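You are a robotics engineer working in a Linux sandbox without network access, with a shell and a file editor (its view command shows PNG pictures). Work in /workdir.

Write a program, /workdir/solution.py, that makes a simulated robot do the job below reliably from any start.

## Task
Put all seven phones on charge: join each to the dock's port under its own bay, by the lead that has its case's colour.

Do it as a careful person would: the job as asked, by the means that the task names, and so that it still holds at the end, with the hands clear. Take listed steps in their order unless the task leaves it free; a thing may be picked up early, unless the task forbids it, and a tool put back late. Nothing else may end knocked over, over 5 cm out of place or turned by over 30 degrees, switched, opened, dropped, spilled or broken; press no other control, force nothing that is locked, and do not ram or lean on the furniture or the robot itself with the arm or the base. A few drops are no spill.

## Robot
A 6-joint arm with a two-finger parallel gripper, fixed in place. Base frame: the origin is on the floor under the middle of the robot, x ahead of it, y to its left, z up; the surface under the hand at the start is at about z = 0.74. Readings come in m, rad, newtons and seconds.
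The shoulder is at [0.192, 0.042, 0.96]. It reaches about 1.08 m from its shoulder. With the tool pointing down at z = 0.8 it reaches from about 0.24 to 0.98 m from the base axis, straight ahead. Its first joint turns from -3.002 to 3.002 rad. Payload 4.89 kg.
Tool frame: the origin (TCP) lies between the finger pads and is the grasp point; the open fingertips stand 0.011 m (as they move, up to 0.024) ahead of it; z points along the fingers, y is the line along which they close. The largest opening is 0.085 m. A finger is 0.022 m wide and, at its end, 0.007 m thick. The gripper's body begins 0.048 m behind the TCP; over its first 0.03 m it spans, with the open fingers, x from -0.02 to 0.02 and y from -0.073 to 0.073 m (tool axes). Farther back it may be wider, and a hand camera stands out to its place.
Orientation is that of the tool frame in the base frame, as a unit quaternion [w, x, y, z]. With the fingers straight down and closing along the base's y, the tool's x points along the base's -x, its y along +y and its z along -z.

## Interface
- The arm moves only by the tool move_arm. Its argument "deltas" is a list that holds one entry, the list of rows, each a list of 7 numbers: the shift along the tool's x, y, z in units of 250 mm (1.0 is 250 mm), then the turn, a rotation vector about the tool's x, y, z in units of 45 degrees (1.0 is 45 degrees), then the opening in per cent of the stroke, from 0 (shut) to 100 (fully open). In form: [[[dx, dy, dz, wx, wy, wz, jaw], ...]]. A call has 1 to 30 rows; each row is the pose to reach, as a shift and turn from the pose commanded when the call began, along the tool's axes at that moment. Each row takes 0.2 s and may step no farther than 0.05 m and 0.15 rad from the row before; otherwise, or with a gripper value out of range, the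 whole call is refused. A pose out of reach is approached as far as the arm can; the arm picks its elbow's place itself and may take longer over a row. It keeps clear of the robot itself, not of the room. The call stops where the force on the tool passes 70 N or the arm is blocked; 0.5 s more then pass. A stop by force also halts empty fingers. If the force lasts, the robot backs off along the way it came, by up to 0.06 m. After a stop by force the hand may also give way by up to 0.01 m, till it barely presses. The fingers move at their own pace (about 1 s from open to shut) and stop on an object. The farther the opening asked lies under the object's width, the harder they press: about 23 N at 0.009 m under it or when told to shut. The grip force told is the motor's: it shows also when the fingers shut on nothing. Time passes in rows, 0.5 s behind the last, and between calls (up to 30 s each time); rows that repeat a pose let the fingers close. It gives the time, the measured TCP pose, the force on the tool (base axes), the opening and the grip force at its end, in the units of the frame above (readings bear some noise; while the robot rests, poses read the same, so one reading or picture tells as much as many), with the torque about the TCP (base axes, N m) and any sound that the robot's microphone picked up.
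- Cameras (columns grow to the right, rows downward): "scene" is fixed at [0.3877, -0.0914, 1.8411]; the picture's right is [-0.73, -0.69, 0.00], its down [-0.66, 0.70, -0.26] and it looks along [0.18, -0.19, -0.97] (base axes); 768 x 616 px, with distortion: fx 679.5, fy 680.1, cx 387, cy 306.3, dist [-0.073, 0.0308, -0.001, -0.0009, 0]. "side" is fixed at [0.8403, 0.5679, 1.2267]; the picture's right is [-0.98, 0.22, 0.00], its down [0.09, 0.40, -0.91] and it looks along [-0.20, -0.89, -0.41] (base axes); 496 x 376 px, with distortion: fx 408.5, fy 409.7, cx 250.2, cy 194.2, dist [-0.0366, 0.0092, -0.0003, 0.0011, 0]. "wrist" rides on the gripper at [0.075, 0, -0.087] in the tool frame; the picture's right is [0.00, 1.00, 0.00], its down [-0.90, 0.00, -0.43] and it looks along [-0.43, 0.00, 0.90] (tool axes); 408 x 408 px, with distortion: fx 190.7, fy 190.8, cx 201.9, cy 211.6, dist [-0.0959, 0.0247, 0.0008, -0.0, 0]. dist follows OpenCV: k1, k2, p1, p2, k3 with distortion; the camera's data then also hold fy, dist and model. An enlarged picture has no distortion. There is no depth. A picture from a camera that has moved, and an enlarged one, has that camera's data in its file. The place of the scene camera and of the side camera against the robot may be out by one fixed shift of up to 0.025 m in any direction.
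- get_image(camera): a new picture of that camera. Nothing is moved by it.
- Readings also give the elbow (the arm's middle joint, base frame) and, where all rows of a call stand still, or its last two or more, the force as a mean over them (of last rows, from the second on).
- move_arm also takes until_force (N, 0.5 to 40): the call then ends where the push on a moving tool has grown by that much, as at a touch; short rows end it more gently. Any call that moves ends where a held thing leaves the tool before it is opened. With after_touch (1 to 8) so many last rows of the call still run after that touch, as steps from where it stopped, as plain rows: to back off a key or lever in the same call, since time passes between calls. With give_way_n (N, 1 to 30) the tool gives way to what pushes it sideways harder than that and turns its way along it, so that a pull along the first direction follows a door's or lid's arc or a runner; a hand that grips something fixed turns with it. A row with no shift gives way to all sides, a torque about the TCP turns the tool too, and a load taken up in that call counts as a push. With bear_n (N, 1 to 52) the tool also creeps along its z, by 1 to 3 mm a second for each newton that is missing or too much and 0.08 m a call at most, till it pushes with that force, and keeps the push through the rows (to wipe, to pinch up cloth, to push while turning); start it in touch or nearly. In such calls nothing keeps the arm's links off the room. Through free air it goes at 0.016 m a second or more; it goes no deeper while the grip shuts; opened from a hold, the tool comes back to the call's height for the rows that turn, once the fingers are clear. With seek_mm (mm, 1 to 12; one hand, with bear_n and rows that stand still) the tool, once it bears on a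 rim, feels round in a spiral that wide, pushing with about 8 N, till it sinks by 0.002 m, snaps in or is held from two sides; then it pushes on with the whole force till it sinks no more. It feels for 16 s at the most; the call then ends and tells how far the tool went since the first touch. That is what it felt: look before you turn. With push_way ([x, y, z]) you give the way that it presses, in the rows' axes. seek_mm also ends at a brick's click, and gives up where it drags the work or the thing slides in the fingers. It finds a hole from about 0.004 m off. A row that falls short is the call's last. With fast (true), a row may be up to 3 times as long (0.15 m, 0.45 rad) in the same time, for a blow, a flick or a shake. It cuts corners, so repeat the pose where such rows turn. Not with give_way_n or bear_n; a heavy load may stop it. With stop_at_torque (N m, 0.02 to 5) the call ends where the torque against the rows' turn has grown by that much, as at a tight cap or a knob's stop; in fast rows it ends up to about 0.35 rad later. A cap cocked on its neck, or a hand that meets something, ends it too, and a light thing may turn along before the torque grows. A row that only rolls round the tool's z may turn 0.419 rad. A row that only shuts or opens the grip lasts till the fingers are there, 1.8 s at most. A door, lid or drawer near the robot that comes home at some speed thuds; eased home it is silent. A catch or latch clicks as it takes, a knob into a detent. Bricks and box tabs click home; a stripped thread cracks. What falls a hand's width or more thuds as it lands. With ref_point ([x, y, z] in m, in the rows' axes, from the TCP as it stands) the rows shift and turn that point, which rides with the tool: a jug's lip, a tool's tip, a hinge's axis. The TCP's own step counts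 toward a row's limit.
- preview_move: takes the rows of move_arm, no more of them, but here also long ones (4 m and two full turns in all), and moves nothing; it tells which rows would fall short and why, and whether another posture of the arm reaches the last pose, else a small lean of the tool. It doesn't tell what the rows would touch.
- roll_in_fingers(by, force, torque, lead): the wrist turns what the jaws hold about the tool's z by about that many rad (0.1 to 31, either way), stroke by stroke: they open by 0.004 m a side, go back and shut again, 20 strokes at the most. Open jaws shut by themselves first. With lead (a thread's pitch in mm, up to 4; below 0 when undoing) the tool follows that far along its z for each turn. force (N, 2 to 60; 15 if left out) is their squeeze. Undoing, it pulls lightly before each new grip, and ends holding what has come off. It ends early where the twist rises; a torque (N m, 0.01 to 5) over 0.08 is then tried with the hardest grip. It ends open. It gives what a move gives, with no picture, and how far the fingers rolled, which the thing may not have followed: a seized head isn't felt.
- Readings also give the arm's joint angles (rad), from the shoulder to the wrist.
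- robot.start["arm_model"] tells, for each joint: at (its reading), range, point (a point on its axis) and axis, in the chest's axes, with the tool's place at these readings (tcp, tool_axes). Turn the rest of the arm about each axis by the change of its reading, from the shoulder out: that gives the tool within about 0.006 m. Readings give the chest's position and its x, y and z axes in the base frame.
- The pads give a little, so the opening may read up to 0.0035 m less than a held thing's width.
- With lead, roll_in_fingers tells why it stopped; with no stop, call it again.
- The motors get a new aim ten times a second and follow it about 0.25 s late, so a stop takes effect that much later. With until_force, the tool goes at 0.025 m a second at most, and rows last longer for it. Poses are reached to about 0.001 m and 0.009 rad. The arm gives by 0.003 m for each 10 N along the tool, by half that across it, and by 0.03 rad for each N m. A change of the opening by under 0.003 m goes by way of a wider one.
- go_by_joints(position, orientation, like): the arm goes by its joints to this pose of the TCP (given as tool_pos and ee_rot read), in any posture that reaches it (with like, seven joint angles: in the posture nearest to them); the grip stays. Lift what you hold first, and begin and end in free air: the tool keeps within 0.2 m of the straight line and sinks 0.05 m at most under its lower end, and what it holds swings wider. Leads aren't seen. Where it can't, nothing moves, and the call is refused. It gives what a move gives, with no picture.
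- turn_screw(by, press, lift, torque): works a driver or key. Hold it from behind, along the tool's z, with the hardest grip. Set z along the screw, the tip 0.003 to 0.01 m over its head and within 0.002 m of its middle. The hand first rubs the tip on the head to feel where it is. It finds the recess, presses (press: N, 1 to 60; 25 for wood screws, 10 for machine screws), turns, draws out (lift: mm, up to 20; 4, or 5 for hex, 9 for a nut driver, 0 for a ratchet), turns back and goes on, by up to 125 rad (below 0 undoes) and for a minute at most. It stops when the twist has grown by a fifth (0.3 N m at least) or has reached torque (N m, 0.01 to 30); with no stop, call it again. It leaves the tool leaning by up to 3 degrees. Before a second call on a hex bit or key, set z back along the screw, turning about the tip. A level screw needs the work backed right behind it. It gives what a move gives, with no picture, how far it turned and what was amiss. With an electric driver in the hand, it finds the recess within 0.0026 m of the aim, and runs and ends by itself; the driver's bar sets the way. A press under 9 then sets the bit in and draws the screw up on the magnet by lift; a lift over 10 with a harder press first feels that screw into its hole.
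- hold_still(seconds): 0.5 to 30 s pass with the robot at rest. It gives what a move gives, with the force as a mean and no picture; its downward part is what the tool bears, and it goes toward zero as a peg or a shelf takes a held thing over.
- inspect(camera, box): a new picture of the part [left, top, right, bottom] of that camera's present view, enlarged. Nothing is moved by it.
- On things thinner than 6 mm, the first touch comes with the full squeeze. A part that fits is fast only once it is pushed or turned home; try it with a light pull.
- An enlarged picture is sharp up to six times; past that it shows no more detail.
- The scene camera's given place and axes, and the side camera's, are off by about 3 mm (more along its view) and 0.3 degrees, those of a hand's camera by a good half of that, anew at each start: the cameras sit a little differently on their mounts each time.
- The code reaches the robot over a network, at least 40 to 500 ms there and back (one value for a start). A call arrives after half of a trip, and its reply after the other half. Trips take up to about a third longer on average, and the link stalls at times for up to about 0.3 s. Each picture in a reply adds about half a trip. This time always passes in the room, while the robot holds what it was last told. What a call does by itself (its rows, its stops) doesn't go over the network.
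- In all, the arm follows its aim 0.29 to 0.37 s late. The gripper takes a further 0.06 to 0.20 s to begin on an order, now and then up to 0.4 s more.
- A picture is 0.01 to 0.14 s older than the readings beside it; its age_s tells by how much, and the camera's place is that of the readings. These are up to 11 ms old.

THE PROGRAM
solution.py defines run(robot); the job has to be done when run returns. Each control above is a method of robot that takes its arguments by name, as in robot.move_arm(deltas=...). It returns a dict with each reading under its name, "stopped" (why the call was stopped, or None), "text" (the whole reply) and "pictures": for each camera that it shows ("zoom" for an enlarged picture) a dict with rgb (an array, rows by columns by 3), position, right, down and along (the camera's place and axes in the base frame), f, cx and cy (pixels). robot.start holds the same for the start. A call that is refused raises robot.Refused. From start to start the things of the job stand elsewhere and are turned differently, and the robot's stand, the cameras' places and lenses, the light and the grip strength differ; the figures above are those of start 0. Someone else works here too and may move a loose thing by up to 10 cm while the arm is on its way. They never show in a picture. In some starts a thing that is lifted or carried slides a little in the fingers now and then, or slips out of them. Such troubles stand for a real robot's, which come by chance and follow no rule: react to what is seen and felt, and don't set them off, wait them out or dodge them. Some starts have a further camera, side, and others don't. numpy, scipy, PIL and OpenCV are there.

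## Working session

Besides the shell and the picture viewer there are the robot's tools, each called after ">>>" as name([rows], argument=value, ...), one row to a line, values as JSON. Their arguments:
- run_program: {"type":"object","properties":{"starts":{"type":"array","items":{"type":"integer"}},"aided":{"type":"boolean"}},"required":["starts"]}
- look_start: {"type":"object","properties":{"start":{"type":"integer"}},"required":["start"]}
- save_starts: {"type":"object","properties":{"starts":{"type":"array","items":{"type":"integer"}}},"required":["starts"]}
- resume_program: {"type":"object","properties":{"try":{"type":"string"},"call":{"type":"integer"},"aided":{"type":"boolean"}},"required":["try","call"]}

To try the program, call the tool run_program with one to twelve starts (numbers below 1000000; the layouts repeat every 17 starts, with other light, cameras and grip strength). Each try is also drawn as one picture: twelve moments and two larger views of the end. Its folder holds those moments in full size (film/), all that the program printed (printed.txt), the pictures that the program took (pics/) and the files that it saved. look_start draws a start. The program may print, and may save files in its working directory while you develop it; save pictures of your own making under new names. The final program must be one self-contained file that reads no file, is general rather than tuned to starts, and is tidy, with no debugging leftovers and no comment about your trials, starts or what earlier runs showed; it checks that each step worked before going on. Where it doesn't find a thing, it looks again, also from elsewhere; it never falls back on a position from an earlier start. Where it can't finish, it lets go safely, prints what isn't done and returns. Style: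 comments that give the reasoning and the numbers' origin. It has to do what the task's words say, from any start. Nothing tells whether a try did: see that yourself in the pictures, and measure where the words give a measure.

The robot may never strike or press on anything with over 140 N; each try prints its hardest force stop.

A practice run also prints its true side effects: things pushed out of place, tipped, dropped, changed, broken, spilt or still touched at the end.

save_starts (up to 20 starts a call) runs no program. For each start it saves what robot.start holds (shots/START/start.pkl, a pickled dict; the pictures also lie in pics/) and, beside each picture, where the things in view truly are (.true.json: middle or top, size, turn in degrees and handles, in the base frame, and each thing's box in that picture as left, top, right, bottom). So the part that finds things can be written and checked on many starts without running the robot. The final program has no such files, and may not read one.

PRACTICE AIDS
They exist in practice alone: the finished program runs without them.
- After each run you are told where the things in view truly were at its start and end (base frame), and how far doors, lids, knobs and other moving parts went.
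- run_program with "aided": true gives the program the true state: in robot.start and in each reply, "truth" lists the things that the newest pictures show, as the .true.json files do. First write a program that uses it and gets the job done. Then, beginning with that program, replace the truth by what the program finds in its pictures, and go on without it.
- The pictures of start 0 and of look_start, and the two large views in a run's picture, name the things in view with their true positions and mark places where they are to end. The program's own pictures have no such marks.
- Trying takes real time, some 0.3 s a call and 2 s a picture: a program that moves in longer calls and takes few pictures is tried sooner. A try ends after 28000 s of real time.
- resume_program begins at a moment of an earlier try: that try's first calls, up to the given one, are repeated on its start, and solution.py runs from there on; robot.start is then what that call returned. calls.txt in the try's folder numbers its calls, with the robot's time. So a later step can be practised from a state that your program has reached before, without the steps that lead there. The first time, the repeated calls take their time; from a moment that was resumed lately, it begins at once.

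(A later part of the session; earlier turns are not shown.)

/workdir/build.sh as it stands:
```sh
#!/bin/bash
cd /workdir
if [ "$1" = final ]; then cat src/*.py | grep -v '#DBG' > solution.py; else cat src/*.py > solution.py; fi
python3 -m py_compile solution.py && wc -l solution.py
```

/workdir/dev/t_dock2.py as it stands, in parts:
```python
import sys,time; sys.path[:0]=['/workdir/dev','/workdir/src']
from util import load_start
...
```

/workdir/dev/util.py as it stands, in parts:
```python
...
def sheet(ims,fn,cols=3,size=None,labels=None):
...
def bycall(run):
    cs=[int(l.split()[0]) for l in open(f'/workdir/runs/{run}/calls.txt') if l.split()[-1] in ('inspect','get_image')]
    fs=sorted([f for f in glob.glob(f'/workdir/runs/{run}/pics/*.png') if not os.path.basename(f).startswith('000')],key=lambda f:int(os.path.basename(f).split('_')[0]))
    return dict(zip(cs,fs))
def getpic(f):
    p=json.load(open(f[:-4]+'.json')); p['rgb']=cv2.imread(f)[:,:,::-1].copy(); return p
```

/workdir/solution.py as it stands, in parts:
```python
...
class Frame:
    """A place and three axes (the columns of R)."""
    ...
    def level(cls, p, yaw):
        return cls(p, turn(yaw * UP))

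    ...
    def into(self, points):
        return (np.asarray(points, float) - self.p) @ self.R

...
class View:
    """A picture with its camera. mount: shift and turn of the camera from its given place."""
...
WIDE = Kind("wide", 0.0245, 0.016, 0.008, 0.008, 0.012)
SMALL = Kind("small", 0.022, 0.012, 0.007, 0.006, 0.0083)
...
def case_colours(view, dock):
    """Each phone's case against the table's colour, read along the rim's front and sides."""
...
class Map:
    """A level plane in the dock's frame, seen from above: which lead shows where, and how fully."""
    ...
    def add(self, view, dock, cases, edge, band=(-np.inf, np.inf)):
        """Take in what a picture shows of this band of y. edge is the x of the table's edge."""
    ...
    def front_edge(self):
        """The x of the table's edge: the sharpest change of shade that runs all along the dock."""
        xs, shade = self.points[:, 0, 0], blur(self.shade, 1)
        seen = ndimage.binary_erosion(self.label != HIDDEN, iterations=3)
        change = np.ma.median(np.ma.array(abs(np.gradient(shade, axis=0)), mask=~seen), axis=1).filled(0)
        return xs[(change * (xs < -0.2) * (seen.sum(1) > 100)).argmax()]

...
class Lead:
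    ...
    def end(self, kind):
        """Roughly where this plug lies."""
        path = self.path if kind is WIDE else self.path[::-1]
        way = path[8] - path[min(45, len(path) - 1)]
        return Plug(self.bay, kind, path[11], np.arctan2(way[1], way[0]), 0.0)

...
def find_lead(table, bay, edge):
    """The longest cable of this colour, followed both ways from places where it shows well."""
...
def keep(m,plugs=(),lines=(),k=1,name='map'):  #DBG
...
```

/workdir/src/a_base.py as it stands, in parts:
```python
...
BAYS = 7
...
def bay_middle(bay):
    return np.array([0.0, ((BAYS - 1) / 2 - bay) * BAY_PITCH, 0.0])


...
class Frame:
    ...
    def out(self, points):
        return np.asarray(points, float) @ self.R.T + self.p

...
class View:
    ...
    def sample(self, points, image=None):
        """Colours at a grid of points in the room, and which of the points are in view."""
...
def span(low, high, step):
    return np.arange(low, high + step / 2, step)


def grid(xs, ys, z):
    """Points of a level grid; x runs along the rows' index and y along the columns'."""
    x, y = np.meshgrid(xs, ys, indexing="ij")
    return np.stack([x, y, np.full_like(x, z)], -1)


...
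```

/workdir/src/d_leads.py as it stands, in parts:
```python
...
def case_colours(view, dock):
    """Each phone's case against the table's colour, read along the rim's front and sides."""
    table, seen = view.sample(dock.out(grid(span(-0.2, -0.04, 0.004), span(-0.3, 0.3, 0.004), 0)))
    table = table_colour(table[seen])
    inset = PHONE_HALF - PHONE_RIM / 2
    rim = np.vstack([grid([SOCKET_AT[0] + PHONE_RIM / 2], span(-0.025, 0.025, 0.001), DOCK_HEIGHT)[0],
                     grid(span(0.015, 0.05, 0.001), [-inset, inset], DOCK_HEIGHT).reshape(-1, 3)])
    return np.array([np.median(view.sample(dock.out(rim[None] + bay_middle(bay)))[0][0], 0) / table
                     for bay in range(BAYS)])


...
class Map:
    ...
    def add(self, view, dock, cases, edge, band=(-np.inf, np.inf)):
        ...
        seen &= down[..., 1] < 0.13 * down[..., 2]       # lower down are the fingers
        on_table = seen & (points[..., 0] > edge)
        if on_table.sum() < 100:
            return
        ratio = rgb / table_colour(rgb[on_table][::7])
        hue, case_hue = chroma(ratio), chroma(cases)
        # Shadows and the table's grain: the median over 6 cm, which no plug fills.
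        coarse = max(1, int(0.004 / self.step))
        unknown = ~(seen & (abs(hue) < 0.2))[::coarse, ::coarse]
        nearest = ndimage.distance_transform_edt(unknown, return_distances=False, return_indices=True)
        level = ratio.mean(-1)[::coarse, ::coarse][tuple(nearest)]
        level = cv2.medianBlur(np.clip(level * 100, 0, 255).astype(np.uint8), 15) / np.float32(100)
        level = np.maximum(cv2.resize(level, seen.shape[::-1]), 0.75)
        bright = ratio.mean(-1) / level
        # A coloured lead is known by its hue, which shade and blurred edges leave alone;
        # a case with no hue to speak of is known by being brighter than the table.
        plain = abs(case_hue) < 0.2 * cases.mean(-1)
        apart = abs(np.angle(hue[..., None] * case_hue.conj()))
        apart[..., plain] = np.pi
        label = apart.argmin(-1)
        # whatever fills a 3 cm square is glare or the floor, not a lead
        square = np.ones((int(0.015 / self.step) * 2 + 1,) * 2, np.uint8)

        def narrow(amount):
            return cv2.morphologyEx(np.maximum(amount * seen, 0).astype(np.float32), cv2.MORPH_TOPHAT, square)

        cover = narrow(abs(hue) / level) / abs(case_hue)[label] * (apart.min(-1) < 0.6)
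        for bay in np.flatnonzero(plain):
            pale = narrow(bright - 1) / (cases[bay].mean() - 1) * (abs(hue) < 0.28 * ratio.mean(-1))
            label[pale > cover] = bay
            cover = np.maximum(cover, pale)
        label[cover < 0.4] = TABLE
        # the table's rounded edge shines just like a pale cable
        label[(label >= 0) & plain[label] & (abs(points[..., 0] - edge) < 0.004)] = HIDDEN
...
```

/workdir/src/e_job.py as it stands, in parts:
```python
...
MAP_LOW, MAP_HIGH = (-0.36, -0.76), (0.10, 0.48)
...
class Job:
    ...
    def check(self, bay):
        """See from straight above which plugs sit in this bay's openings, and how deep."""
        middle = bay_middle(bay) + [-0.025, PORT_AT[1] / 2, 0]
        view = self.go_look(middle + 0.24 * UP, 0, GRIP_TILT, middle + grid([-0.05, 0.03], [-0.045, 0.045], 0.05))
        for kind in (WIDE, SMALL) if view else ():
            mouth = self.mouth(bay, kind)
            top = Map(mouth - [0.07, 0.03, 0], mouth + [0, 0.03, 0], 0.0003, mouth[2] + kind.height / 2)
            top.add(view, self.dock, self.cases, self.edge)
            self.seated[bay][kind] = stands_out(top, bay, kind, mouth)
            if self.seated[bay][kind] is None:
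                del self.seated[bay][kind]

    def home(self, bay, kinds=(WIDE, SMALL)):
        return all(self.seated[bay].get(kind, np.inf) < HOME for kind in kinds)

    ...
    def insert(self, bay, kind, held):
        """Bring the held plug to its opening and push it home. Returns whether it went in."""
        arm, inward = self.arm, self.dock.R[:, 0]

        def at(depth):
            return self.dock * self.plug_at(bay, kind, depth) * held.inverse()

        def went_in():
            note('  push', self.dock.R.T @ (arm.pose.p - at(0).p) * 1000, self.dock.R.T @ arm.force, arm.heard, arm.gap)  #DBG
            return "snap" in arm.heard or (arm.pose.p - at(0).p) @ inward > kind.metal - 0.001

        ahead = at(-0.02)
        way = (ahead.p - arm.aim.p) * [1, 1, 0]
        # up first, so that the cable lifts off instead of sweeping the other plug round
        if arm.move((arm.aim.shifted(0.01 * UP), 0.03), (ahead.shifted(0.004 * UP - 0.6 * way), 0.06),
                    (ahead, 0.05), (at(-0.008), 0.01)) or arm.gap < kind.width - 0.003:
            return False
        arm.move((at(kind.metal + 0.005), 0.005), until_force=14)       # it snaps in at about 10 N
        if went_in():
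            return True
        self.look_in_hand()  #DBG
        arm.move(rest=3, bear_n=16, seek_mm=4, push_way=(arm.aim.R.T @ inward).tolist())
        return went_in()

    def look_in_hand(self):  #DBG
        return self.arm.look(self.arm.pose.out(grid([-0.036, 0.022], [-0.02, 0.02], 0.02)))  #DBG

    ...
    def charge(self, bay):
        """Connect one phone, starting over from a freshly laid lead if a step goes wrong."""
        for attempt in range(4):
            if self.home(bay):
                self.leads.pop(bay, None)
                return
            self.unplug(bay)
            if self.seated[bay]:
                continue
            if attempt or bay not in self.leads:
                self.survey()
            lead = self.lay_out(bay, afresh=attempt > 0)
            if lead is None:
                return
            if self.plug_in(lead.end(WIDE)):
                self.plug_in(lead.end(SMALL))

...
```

```bash
cd /workdir && cat > dev/sub.py <<'E'
def sub(fn, a, b):
    fn='/workdir/src/'+fn
    s=open(fn).read(); assert s.count(a)==1,(fn,a,s.count(a)); open(fn,'w').write(s.replace(a,b))
E
python3 - <<'E'
import sys; sys.path[:0]=['/workdir/dev']
from sub import sub
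f='e_job.py'
sub(f,'''                del self.seated[bay][kind]
''','''                del self.seated[bay][kind]
            else:
                self.leads.pop(bay, None)
''')
sub(f,'''            if self.home(bay):
                self.leads.pop(bay, None)
                return
''','''            if self.home(bay):
                return
''')
sub(f,'''        if went_in():
            return True
        self.look_in_hand()  #DBG
''','''        if went_in():
            return True
        if arm.gap < kind.width - 0.003:
            return False
        self.look_in_hand()  #DBG
''')
E
./build.sh; cat > dev/t_map.py <<'E'
import sys,time,pickle,os; sys.path[:0]=['/workdir/dev','/workdir']
from util import *
os.chdir('/tmp')
import solution as S
from solution import *
for r in ['012_start0','012_start1','012_start11','011_start4','011_start6','011_start10']:
    log=open(f'/workdir/runs/{r}/log.txt').read().split('\n')
    l=[x for x in log if ' dock [' in x][0]
    import re
    v=[float(x) for x in re.findall(r'-?\d+\.\d*',l)]
    dock=Frame.level(np.array(v[:3])/1000,np.radians(v[3]))
    B=bycall(r); cs=list(B)
    cases=case_colours(View(getpic(B[cs[1]])),dock)
    m=Map(MAP_LOW,MAP_HIGH,.001); t=time.time()
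    views=[View(getpic(B[c])) for c in cs[2:6]]
    ys=[dock.into(v.camera.p)[1] for v in views]
    k=np.argmin(np.abs(ys)); m.add(views[k],dock,cases,-.36,(-.161,.161)); e=m.front_edge()
    for v,y in zip(views,ys): m.add(v,dock,cases,e,(y-.161,y+.161))
    t1=time.time()-t
    L=[find_lead(m,b,e) for b in range(7)]
    print(r,e,np.round(ys,2),round(t1,1),round(time.time()-t-t1,1),[len(l.path) for l in L])
    keep(m,[l.end(k) for l in L for k in (WIDE,SMALL)],[l.path for l in L],name=r)
ims=[cv2.imread(f) for f in sorted(glob.glob('/tmp/01*_000.png'))]
cv2.imwrite('/workdir/v/s.png',np.vstack([np.hstack([i[90:,:1080] for i in ims[k:k+2]]) for k in (0,2,4)]))
E
python3 dev/t_map.py
```

```text
1289 solution.py
012_start0 -0.29499999999999993 [ 0.29 -0.   -0.29 -0.58] 0.9 1.6 [381, 385, 385, 381, 389, 381, 389]
012_start1 -0.29599999999999993 [ 0.29  0.   -0.29 -0.58] 0.8 2.1 [381, 385, 389, 405, 389, 385, 389]
012_start11 -0.2919999999999999 [ 0.29 -0.   -0.29 -0.59] 0.8 1.3 [377, 381, 389, 381, 377, 377, 381]
011_start4 -0.29499999999999993 [ 0.29 -0.   -0.29 -0.58] 0.8 1.6 [381, 385, 389, 381, 385, 385, 385]
011_start6 -0.29399999999999993 [ 0.28 -0.   -0.3  -0.59] 0.8 2.1 [373, 381, 381, 405, 385, 377, 385]
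011_start10 -0.29799999999999993 [ 0.29  0.   -0.29 -0.58] 0.8 1.6 [377, 381, 385, 377, 385, 381, 385]
```

View /workdir/v/s.png

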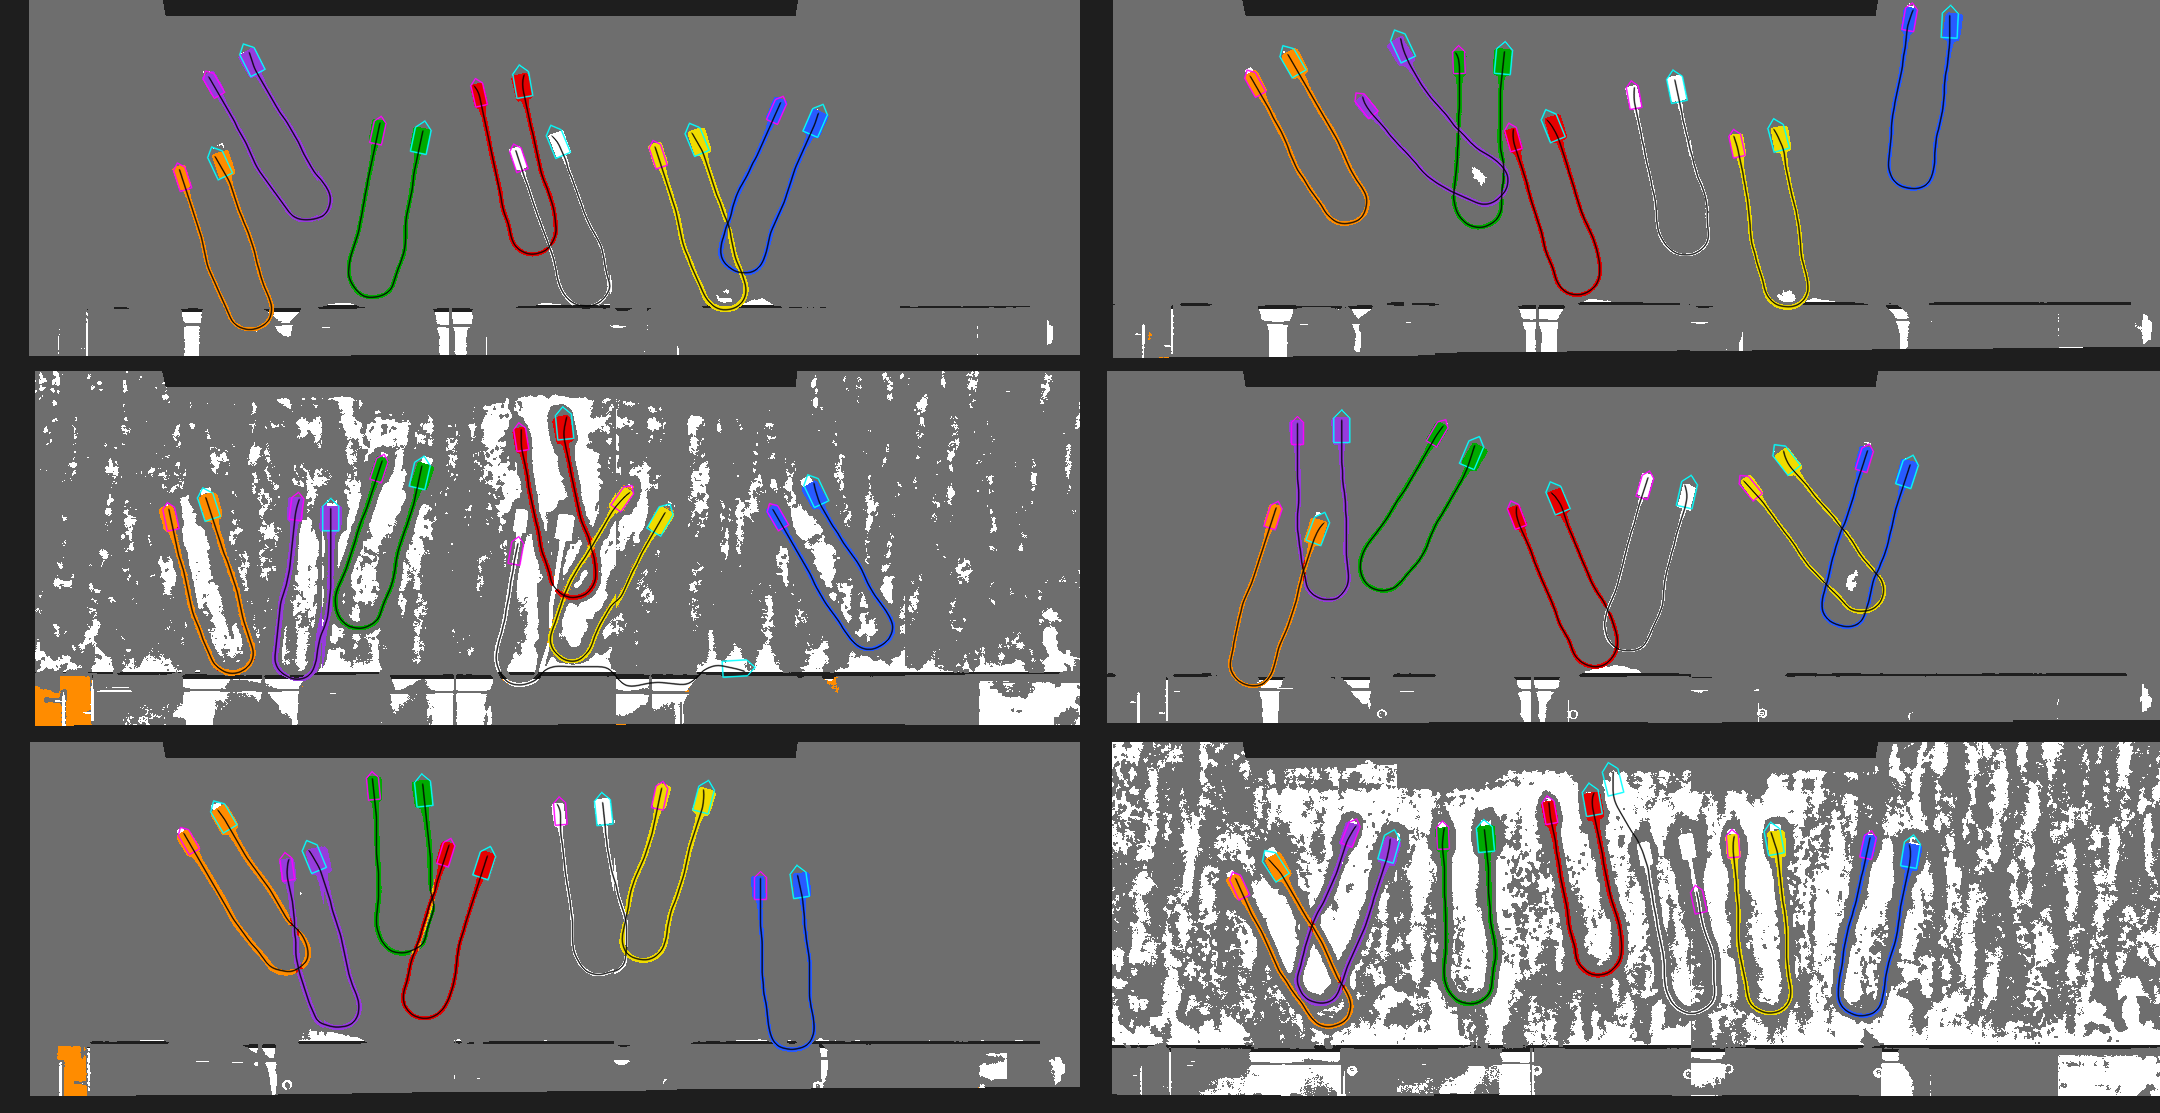

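```bash
cd /workdir && cat > dev/t_case.py <<'E'
import sys,time,pickle,os,re; sys.path[:0]=['/workdir/dev','/workdir']
from util import *
os.chdir('/tmp')
from solution import *
ims=[]
for r in ['011_start10','011_start4','011_start6','012_start0','012_start11','012_start1']:
    log=open(f'/workdir/runs/{r}/log.txt').read().split('\n')
    l=[x for x in log if ' dock [' in x][0]
    v=[float(x) for x in re.findall(r'-?\d+\.\d*',l)]
    dock=Frame.level(np.array(v[:3])/1000,np.radians(v[3]))
    v=[float(x) for x in re.findall(r'-?\d+\.\d*',log[1])][1:]
    rough=Frame.level(np.array(v[:3])/1000,np.radians(v[3]))
    B=bycall(r); cs=list(B); V=View(getpic(B[cs[1]]))
    print(r,case_colours(V,dock).mean(1),case_colours(V,rough).mean(1),(dock.into(rough.p)*1000).round(1))
    ims+=[getpic(B[cs[1]])['rgb'],getpic(B[cs[3]])['rgb']]
sheet(ims,'s',4,(408,408))
E
python3 dev/t_case.py
```

```text
011_start10 [0.62 0.88 0.73 1.51 0.67 0.61 0.51] [0.66 0.87 0.77 1.49 0.72 0.74 0.79] [-6.8  0.5 -0.1]
011_start4 [0.55 0.76 0.7  1.43 0.66 0.75 1.06] [0.69 0.92 0.71 1.45 0.65 0.73 1.07] [-3.7 -2.3 -0.1]
011_start6 [0.58 0.4  0.46 1.07 0.59 0.71 0.99] [0.6  0.84 0.76 1.39 0.62 0.58 0.7 ] [-4.6 -3.6 -0.2]
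012_start0 [0.72 0.96 0.8  1.49 0.72 0.75 1.11] [0.71 0.95 0.8  1.48 0.69 0.75 1.06] [-2.3  0.1 -0.2]
012_start11 [0.6  0.51 0.54 1.42 0.7  0.75 0.89] [0.6  0.8  0.67 1.47 0.63 0.57 0.73] [-1.2 -2.7 -0.3]
012_start1 [0.63 0.72 0.54 1.03 0.5  0.52 0.74] [0.69 0.9  0.71 1.49 0.67 0.75 1.12] [-3.6 -2.2 -0.2]
```

View /workdir/v/s.png

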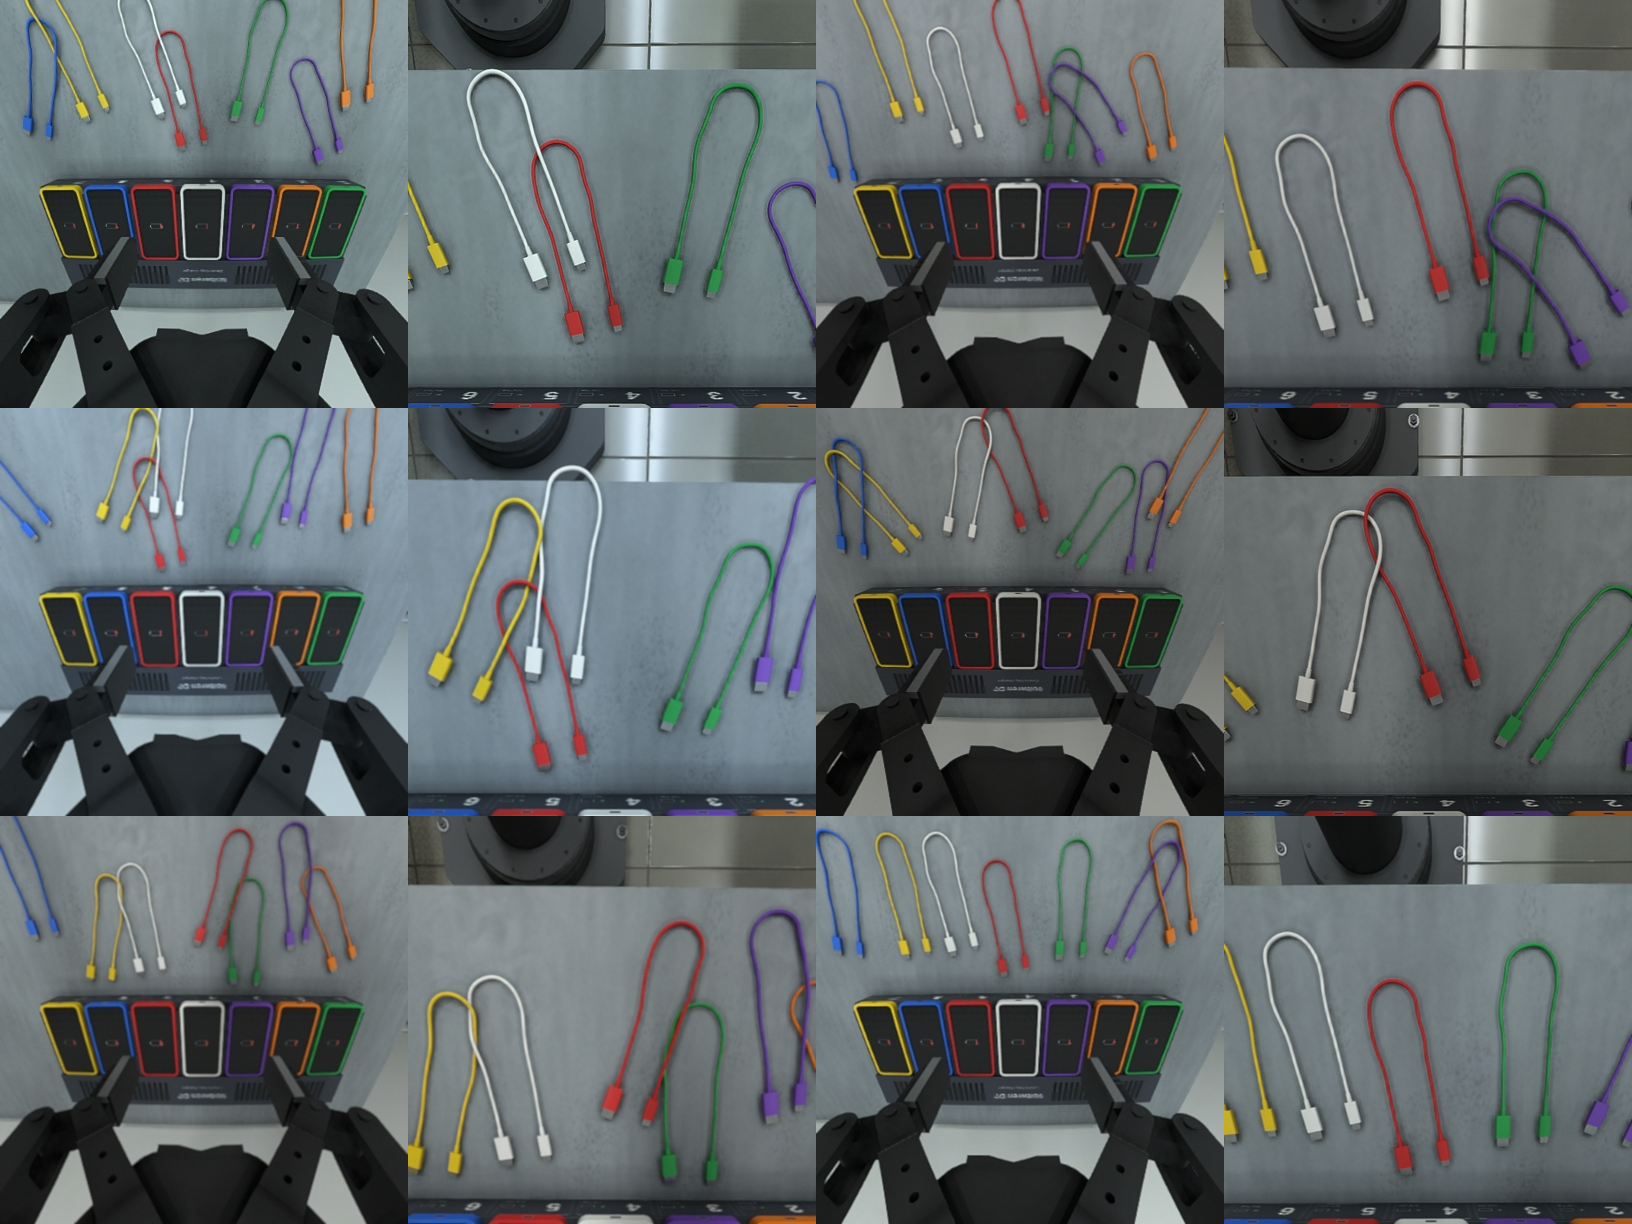

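```bash
cd /workdir && python3 - <<'E'
import sys; sys.path[:0]=['/workdir/dev']
from sub import sub
f='d_leads.py'
sub(f,'''    return np.array([np.median(view.sample(dock.out(rim[None] + bay_middle(bay)))[0][0], 0) / table
                     for bay in range(BAYS)])
''','''    # the rim is only two pixels wide here, so it is sought where the outline is brightest
    offsets = grid(span(-0.006, 0.006, 0.001), span(-0.006, 0.006, 0.001), 0).reshape(-1, 1, 3)
    outlines = [view.sample(dock.out(rim + offsets + bay_middle(bay)))[0] for bay in range(BAYS)]
    return np.array([np.median(colours[colours.max(-1).mean(1).argmax()], 0) for colours in outlines]) / table
''')
sub(f,'''        unknown = ~(seen & (abs(hue) < 0.2))[::coarse, ::coarse]
''','''        bare = on_table & (points[..., 0] > edge + 0.004) & (abs(hue) < 0.2)
        unknown = ndimage.binary_dilation(~bare[::coarse, ::coarse])        # with the cables' shadows
''')
E
./build.sh; python3 dev/t_case.py;  python3 dev/t_map.py
```

```text
1292 solution.py
011_start10 [0.75 1.01 0.81 1.51 0.74 0.82 1.17] [0.75 0.99 0.81 1.5  0.73 0.81 1.13] [-6.8  0.5 -0.1]
011_start4 [0.71 0.94 0.75 1.55 0.68 0.76 1.1 ] [0.7  0.94 0.75 1.54 0.67 0.76 1.1 ] [-3.7 -2.3 -0.1]
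011_start6 [0.67 0.9  0.78 1.47 0.69 0.76 1.05] [0.67 0.89 0.77 1.47 0.69 0.76 1.05] [-4.6 -3.6 -0.2]
012_start0 [0.72 0.96 0.79 1.5  0.72 0.8  1.16] [0.71 0.95 0.79 1.5  0.72 0.79 1.14] [-2.3  0.1 -0.2]
012_start11 [0.67 0.87 0.68 1.52 0.7  0.78 1.09] [0.67 0.86 0.68 1.52 0.7  0.78 1.09] [-1.2 -2.7 -0.3]
012_start1 [0.69 0.89 0.73 1.58 0.68 0.78 1.2 ] [0.7  0.91 0.72 1.56 0.68 0.78 1.19] [-3.6 -2.2 -0.2]
012_start0 -0.29499999999999993 [ 0.29 -0.   -0.29 -0.58] 0.9 1.6 [381, 385, 389, 381, 389, 381, 389]
012_start1 -0.29599999999999993 [ 0.29  0.   -0.29 -0.58] 0.8 1.6 [381, 385, 385, 377, 389, 385, 385]
012_start11 -0.2919999999999999 [ 0.29 -0.   -0.29 -0.59] 0.8 1.6 [377, 381, 385, 381, 377, 377, 381]
011_start4 -0.29499999999999993 [ 0.29 -0.   -0.29 -0.58] 0.8 1.6 [381, 385, 385, 381, 385, 385, 385]
011_start6 -0.29399999999999993 [ 0.28 -0.   -0.3  -0.59] 0.8 1.6 [373, 377, 385, 373, 381, 381, 389]
011_start10 -0.29799999999999993 [ 0.29  0.   -0.29 -0.58] 0.8 1.6 [377, 381, 385, 377, 385, 381, 385]
```

View /workdir/v/s.png

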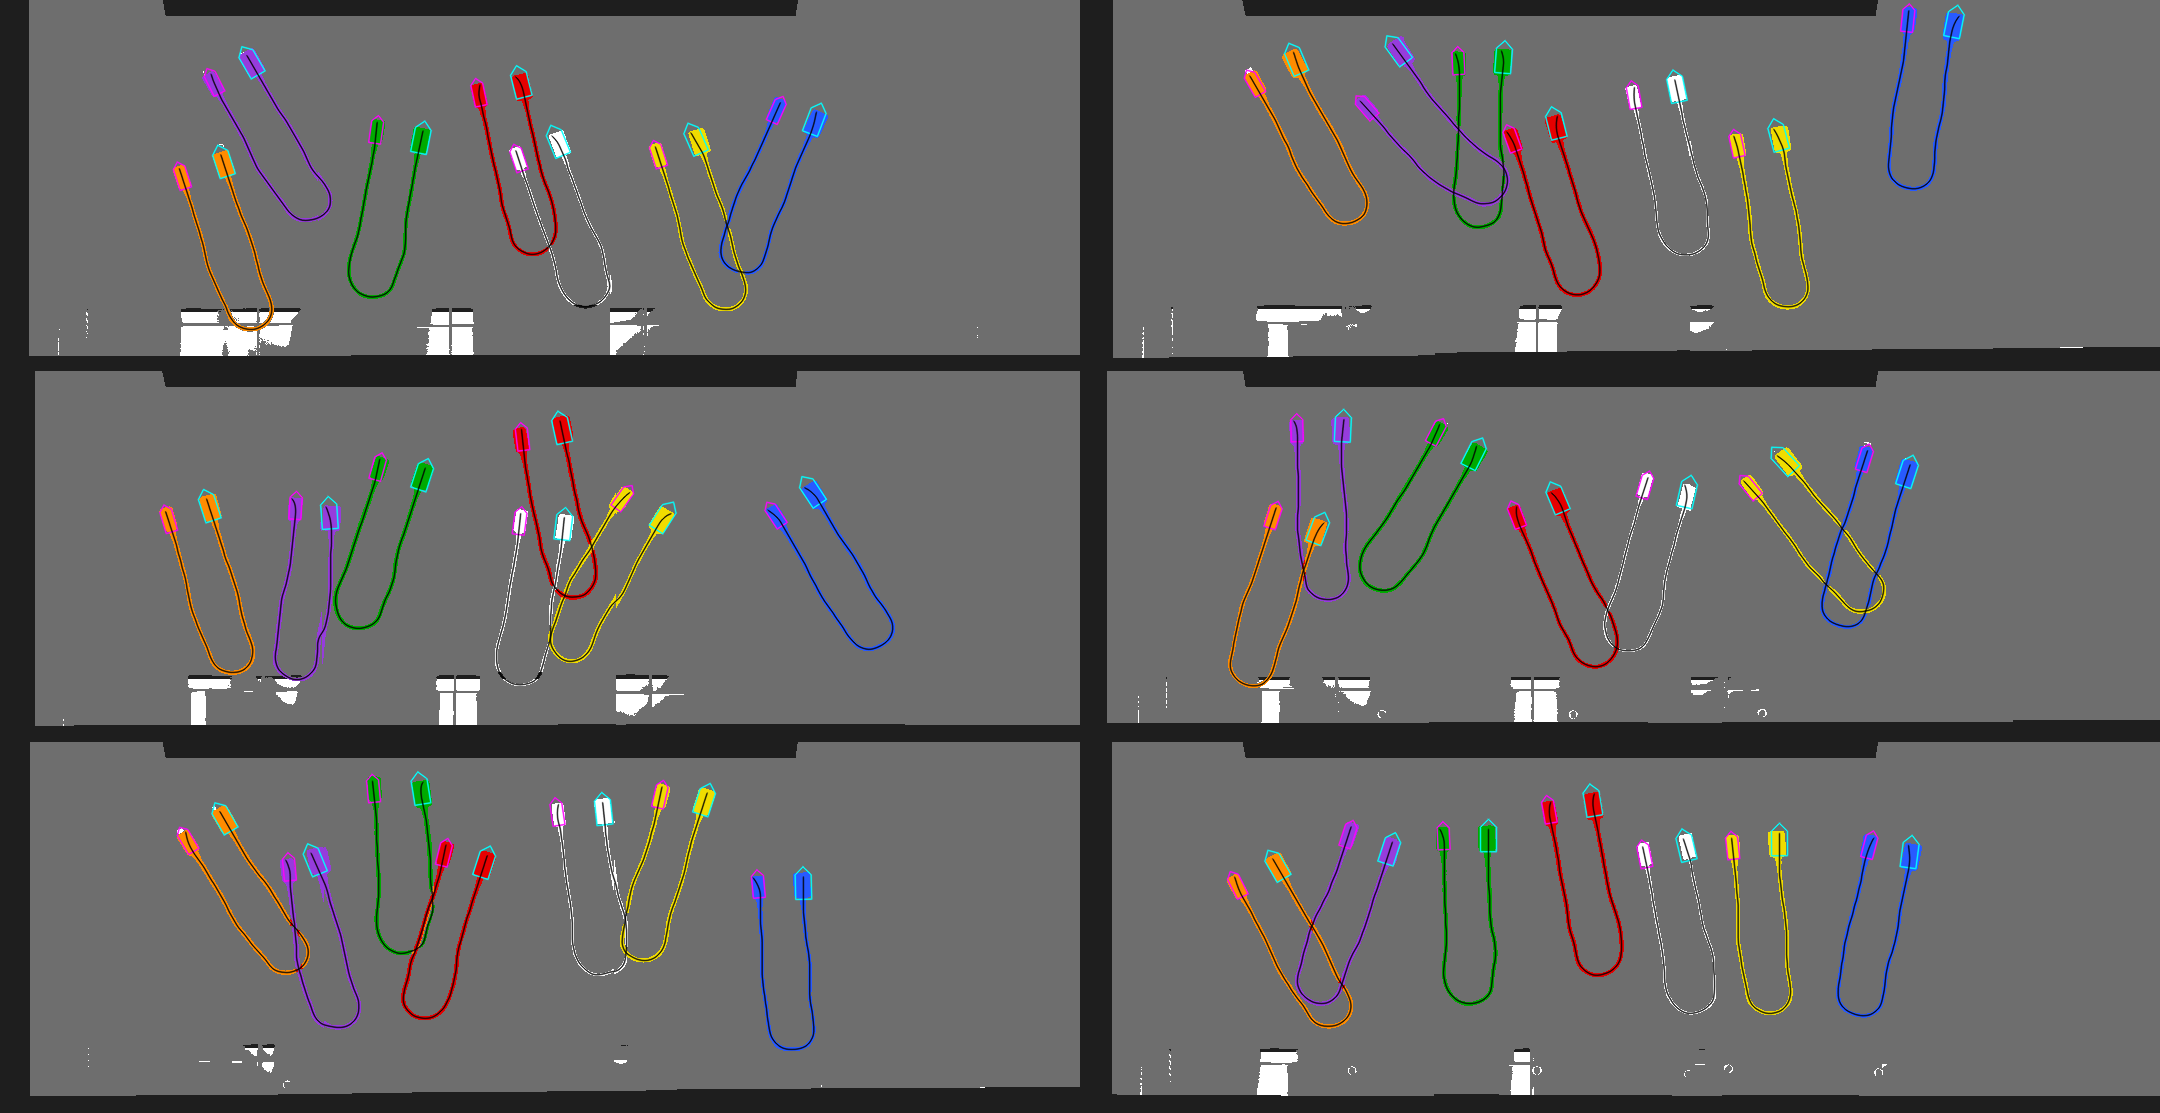

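```bash
cd /workdir && python3 - <<'E'
import sys; sys.path[:0]=['/workdir/dev']
from sub import sub
f='d_leads.py'
sub(f,'''        # whatever fills a 3 cm square is glare or the floor, not a lead
        square = np.ones((int(0.015 / self.step) * 2 + 1,) * 2, np.uint8)

        def narrow(amount):
            return cv2.morphologyEx(np.maximum(amount * seen, 0).astype(np.float32), cv2.MORPH_TOPHAT, square)
''','''
        def narrow(amount):
            """Drop what is broader than a plug, or past the edge than a cable: glare, or the floor."""
            amount = np.maximum(amount * seen, 0).astype(np.float32)
            return np.where(on_table, *[cv2.morphologyEx(amount, cv2.MORPH_TOPHAT, np.ones((n, n), np.uint8))
                                        for n in (int(0.03 / self.step) | 1, int(0.008 / self.step) | 1)])
''')
E
./build.sh; python3 dev/t_map.py
```

```text
1293 solution.py
012_start0 -0.29499999999999993 [ 0.29 -0.   -0.29 -0.58] 0.9 1.8 [381, 385, 389, 381, 389, 381, 389]
012_start1 -0.29599999999999993 [ 0.29  0.   -0.29 -0.58] 0.8 1.4 [381, 385, 385, 377, 389, 385, 385]
012_start11 -0.2919999999999999 [ 0.29 -0.   -0.29 -0.59] 0.7 1.7 [377, 381, 385, 381, 377, 377, 381]
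011_start4 -0.29499999999999993 [ 0.29 -0.   -0.29 -0.58] 0.9 1.8 [381, 385, 385, 381, 385, 385, 385]
011_start6 -0.29399999999999993 [ 0.28 -0.   -0.3  -0.59] 0.6 1.2 [373, 377, 385, 373, 381, 381, 389]
011_start10 -0.29799999999999993 [ 0.29  0.   -0.29 -0.58] 0.7 1.5 [377, 381, 385, 377, 385, 381, 385]
```

>>> run_program(starts=[0,1,4,9])

```text
start 0: the program ran to its end; ended at 1224 s after 446 calls; force stops 0; side effects: none; picture: runs/014_start0/film.png
truly, at the start (base frame, m): green charging lead middle [0.671, -0.1, 0.742]; green wide plug middle [0.675, -0.203, 0.744], turned -166.0 degrees; green small plug middle [0.717, -0.192, 0.743], turned -166.0 degrees; orange charging lead middle [0.709, 0.063, 0.743]; orange wide plug middle [0.736, -0.037, 0.744], turned -152.0 degrees; orange small plug middle [0.776, -0.017, 0.743], turned -152.0 degrees; purple charging lead middle [0.73, -0.04, 0.742]; purple wide plug middle [0.79, -0.125, 0.744], turned -132.0 degrees; purple small plug middle [0.82, -0.092, 0.743], turned -132.0 degrees; white charging lead middle [0.467, -0.225, 0.743]; white wide plug middle [0.498, -0.324, 0.744], turned -150.0 degrees; white small plug middle [0.536, -0.302, 0.743], turned -150.0 degrees; red charging lead middle [0.502, -0.169, 0.743]; red wide plug middle [0.587, -0.228, 0.744], turned -113.0 degrees; red small plug middle [0.604, -0.188, 0.743], turned -113.0 degrees; blue charging lead middle [0.331, -0.397, 0.744]
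truly, at the end (base frame, m): green charging lead middle [0.771, -0.059, 0.764]; green wide plug middle [0.827, -0.142, 0.764], turned -135.0 degrees; green small plug middle [0.847, -0.12, 0.799], turned -135.0 degrees; orange charging lead middle [0.712, -0.119, 0.766]; orange wide plug middle [0.765, -0.205, 0.764], turned -135.0 degrees; orange small plug middle [0.785, -0.182, 0.799], turned -135.0 degrees; purple charging lead middle [0.648, -0.182, 0.764]; purple wide plug middle [0.702, -0.267, 0.764], turned -135.0 degrees; purple small plug middle [0.723, -0.244, 0.799], turned -135.0 degrees; white charging lead middle [0.585, -0.245, 0.763]; white wide plug middle [0.64, -0.329, 0.764], turned -135.0 degrees; white small plug middle [0.66, -0.306, 0.799], turned -135.0 degrees; red charging lead middle [0.522, -0.308, 0.764]; red wide plug middle [0.578, -0.391, 0.764], turned -135.0 degrees; red small plug middle [0.598, -0.369, 0.799], turned -135.0 degrees; blue charging lead middle [0.461, -0.369, 0.763]
All seven phones are connected.
1557 60 {'calls': 446, 'release': 12}

start 1: the program ran to its end; ended at 1927 s after 819 calls; force stops 0; side effects: none; picture: runs/014_start1/film.png
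truly, at the start (base frame, m): green charging lead middle [0.498, -0.152, 0.742]; green wide plug middle [0.556, -0.237, 0.744], turned -133.0 degrees; green small plug middle [0.586, -0.205, 0.743], turned -133.0 degrees; orange charging lead middle [0.595, -0.017, 0.743]; orange wide plug middle [0.685, -0.068, 0.744], turned -107.0 degrees; orange small plug middle [0.699, -0.025, 0.743], turned -107.0 degrees; purple charging lead middle [0.593, -0.06, 0.743]; purple wide plug middle [0.615, -0.16, 0.744], turned -154.0 degrees; purple small plug middle [0.655, -0.142, 0.743], turned -154.0 degrees; white charging lead middle [0.338, -0.298, 0.742]; white wide plug middle [0.41, -0.373, 0.744], turned -124.0 degrees; white small plug middle [0.434, -0.336, 0.743], turned -124.0 degrees; red charging lead middle [0.434, -0.259, 0.742]; red wide plug middle [0.505, -0.334, 0.744], turned -124.0 degrees; red small plug middle [0.529, -0.298, 0.743], turned -124.0 degrees; blue charging lead middle [0.207, -0.428, 0.742]
truly, at the end (base frame, m): green charging lead middle [0.666, -0.094, 0.764]; green wide plug middle [0.721, -0.178, 0.764], turned -135.0 degrees; green small plug middle [0.741, -0.155, 0.799], turned -135.0 degrees; orange charging lead middle [0.603, -0.156, 0.765]; orange wide plug middle [0.659, -0.24, 0.764], turned -135.0 degrees; orange small plug middle [0.679, -0.218, 0.799], turned -135.0 degrees; purple charging lead middle [0.47, -0.164, 0.742]; purple wide plug middle [0.51, -0.24, 0.744], turned -99.0 degrees; purple small plug middle [0.574, -0.206, 0.743], turned -139.0 degrees; white charging lead middle [0.478, -0.282, 0.763]; white wide plug middle [0.534, -0.365, 0.764], turned -135.0 degrees; white small plug middle [0.554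, -0.342, 0.799], turned -135.0 degrees; red charging lead middle [0.415, -0.344, 0.764]; red wide plug middle [0.472, -0.427, 0.764], turned -135.0 degrees; red small plug middle [0.492, -0.404, 0.799], turned -135.0 degrees; blue charging lead middle [0.354, -0.406, 0.764]
Not done: phone 3 from the left isn't connected
2558 107 {'calls': 819, 'release': 0}

start 4: the program ran to its end; ended at 1430 s after 558 calls; force stops 0; side effects: none; picture: runs/014_start4/film.png
truly, at the start (base frame, m): green charging lead middle [0.619, -0.219, 0.742]; green wide plug middle [0.675, -0.308, 0.744], turned -139.0 degrees; green small plug middle [0.704, -0.276, 0.743], turned -135.0 degrees; orange charging lead middle [0.731, -0.108, 0.742]; orange wide plug middle [0.821, -0.159, 0.744], turned -107.0 degrees; orange small plug middle [0.834, -0.116, 0.743], turned -107.0 degrees; purple charging lead middle [0.647, -0.204, 0.744]; purple wide plug middle [0.755, -0.242, 0.744], turned -103.0 degrees; purple small plug middle [0.739, -0.177, 0.743], turned -95.0 degrees; white charging lead middle [0.46, -0.338, 0.742]; white wide plug middle [0.533, -0.411, 0.744], turned -123.0 degrees; white small plug middle [0.557, -0.374, 0.743], turned -123.0 degrees; red charging lead middle [0.512, -0.231, 0.742]; red wide plug middle [0.591, -0.298, 0.744], turned -118.0 degrees; red small plug middle [0.611, -0.259, 0.743], turned -118.0 degrees; blue charging lead middle [0.338, -0.557, 0.742]
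truly, at the end (base frame, m): green charging lead middle [0.772, -0.129, 0.764]; green wide plug middle [0.827, -0.213, 0.764], turned -135.0 degrees; green small plug middle [0.848, -0.19, 0.799], turned -135.0 degrees; orange charging lead middle [0.709, -0.191, 0.765]; orange wide plug middle [0.765, -0.275, 0.764], turned -135.0 degrees; orange small plug middle [0.785, -0.252, 0.799], turned -135.0 degrees; purple charging lead middle [0.648, -0.252, 0.766]; purple wide plug middle [0.702, -0.337, 0.763], turned -134.0 degrees; purple small plug middle [0.723, -0.315, 0.799], turned -135.0 degrees; white charging lead middle [0.586, -0.315, 0.763]; white wide plug middle [0.64, -0.4, 0.764], turned -135.0 degrees; white small plug middle [0.661, -0.377, 0.799], turned -135.0 degrees; red charging lead middle [0.522, -0.379, 0.764]; red wide plug middle [0.578, -0.462, 0.764], turned -135.0 degrees; red small plug middle [0.598, -0.439, 0.799], turned -135.0 degrees; blue charging lead middle [0.461, -0.44, 0.764]
All seven phones are connected.
1816 75 {'calls': 558, 'release': 12}

start 9: the program ran to its end; ended at 3658 s after 1548 calls; force stops 0; side effects: none; picture: runs/014_start9/film.png
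truly, at the start (base frame, m): green charging lead middle [0.336, -0.389, 0.742]; green wide plug middle [0.41, -0.46, 0.744], turned -121.0 degrees; green small plug middle [0.433, -0.422, 0.743], turned -121.0 degrees; orange charging lead middle [0.696, -0.267, 0.742]; orange wide plug middle [0.717, -0.369, 0.744], turned -156.0 degrees; orange small plug middle [0.757, -0.351, 0.743], turned -156.0 degrees; purple charging lead middle [0.475, -0.369, 0.742]; purple wide plug middle [0.54, -0.449, 0.744], turned -128.0 degrees; purple small plug middle [0.567, -0.414, 0.743], turned -128.0 degrees; white charging lead middle [0.285, -0.491, 0.743]; white wide plug middle [0.305, -0.593, 0.744], turned -156.0 degrees; white small plug middle [0.344, -0.574, 0.743], turned -157.0 degrees; red charging lead middle [0.282, -0.46, 0.744]; red wide plug middle [0.362, -0.526, 0.744], turned -116.0 degrees; red small plug middle [0.382, -0.487, 0.743], turned -121.0 degrees; blue charging lead middle [0.09, -0.781, 0.742]
truly, at the end (base frame, m): green charging lead middle [0.56, -0.342, 0.764]; green wide plug middle [0.615, -0.425, 0.764], turned -135.0 degrees; green small plug middle [0.635, -0.403, 0.799], turned -135.0 degrees; orange charging lead middle [0.498, -0.403, 0.764]; orange wide plug middle [0.553, -0.487, 0.764], turned -135.0 degrees; orange small plug middle [0.573, -0.465, 0.799], turned -135.0 degrees; purple charging lead middle [0.41, -0.46, 0.746]; purple wide plug middle [0.491, -0.55, 0.764], turned -135.0 degrees; purple small plug middle [0.505, -0.456, 0.743], turned -117.0 degrees; white charging lead middle [0.349, -0.517, 0.749]; white wide plug middle [0.428, -0.612, 0.764], turned -135.0 degrees; white small plug middle [0.439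, -0.517, 0.744], turned -123.0 degrees; red charging lead middle [0.31, -0.591, 0.763]; red wide plug middle [0.366, -0.674, 0.764], turned -135.0 degrees; red small plug middle [0.386, -0.652, 0.799], turned -135.0 degrees; blue charging lead middle [0.248, -0.653, 0.765]
Not done: phone 3 from the left isn't connected; phone 4 from the left isn't connected
5375 209 {'calls': 1548, 'release': 0}
```

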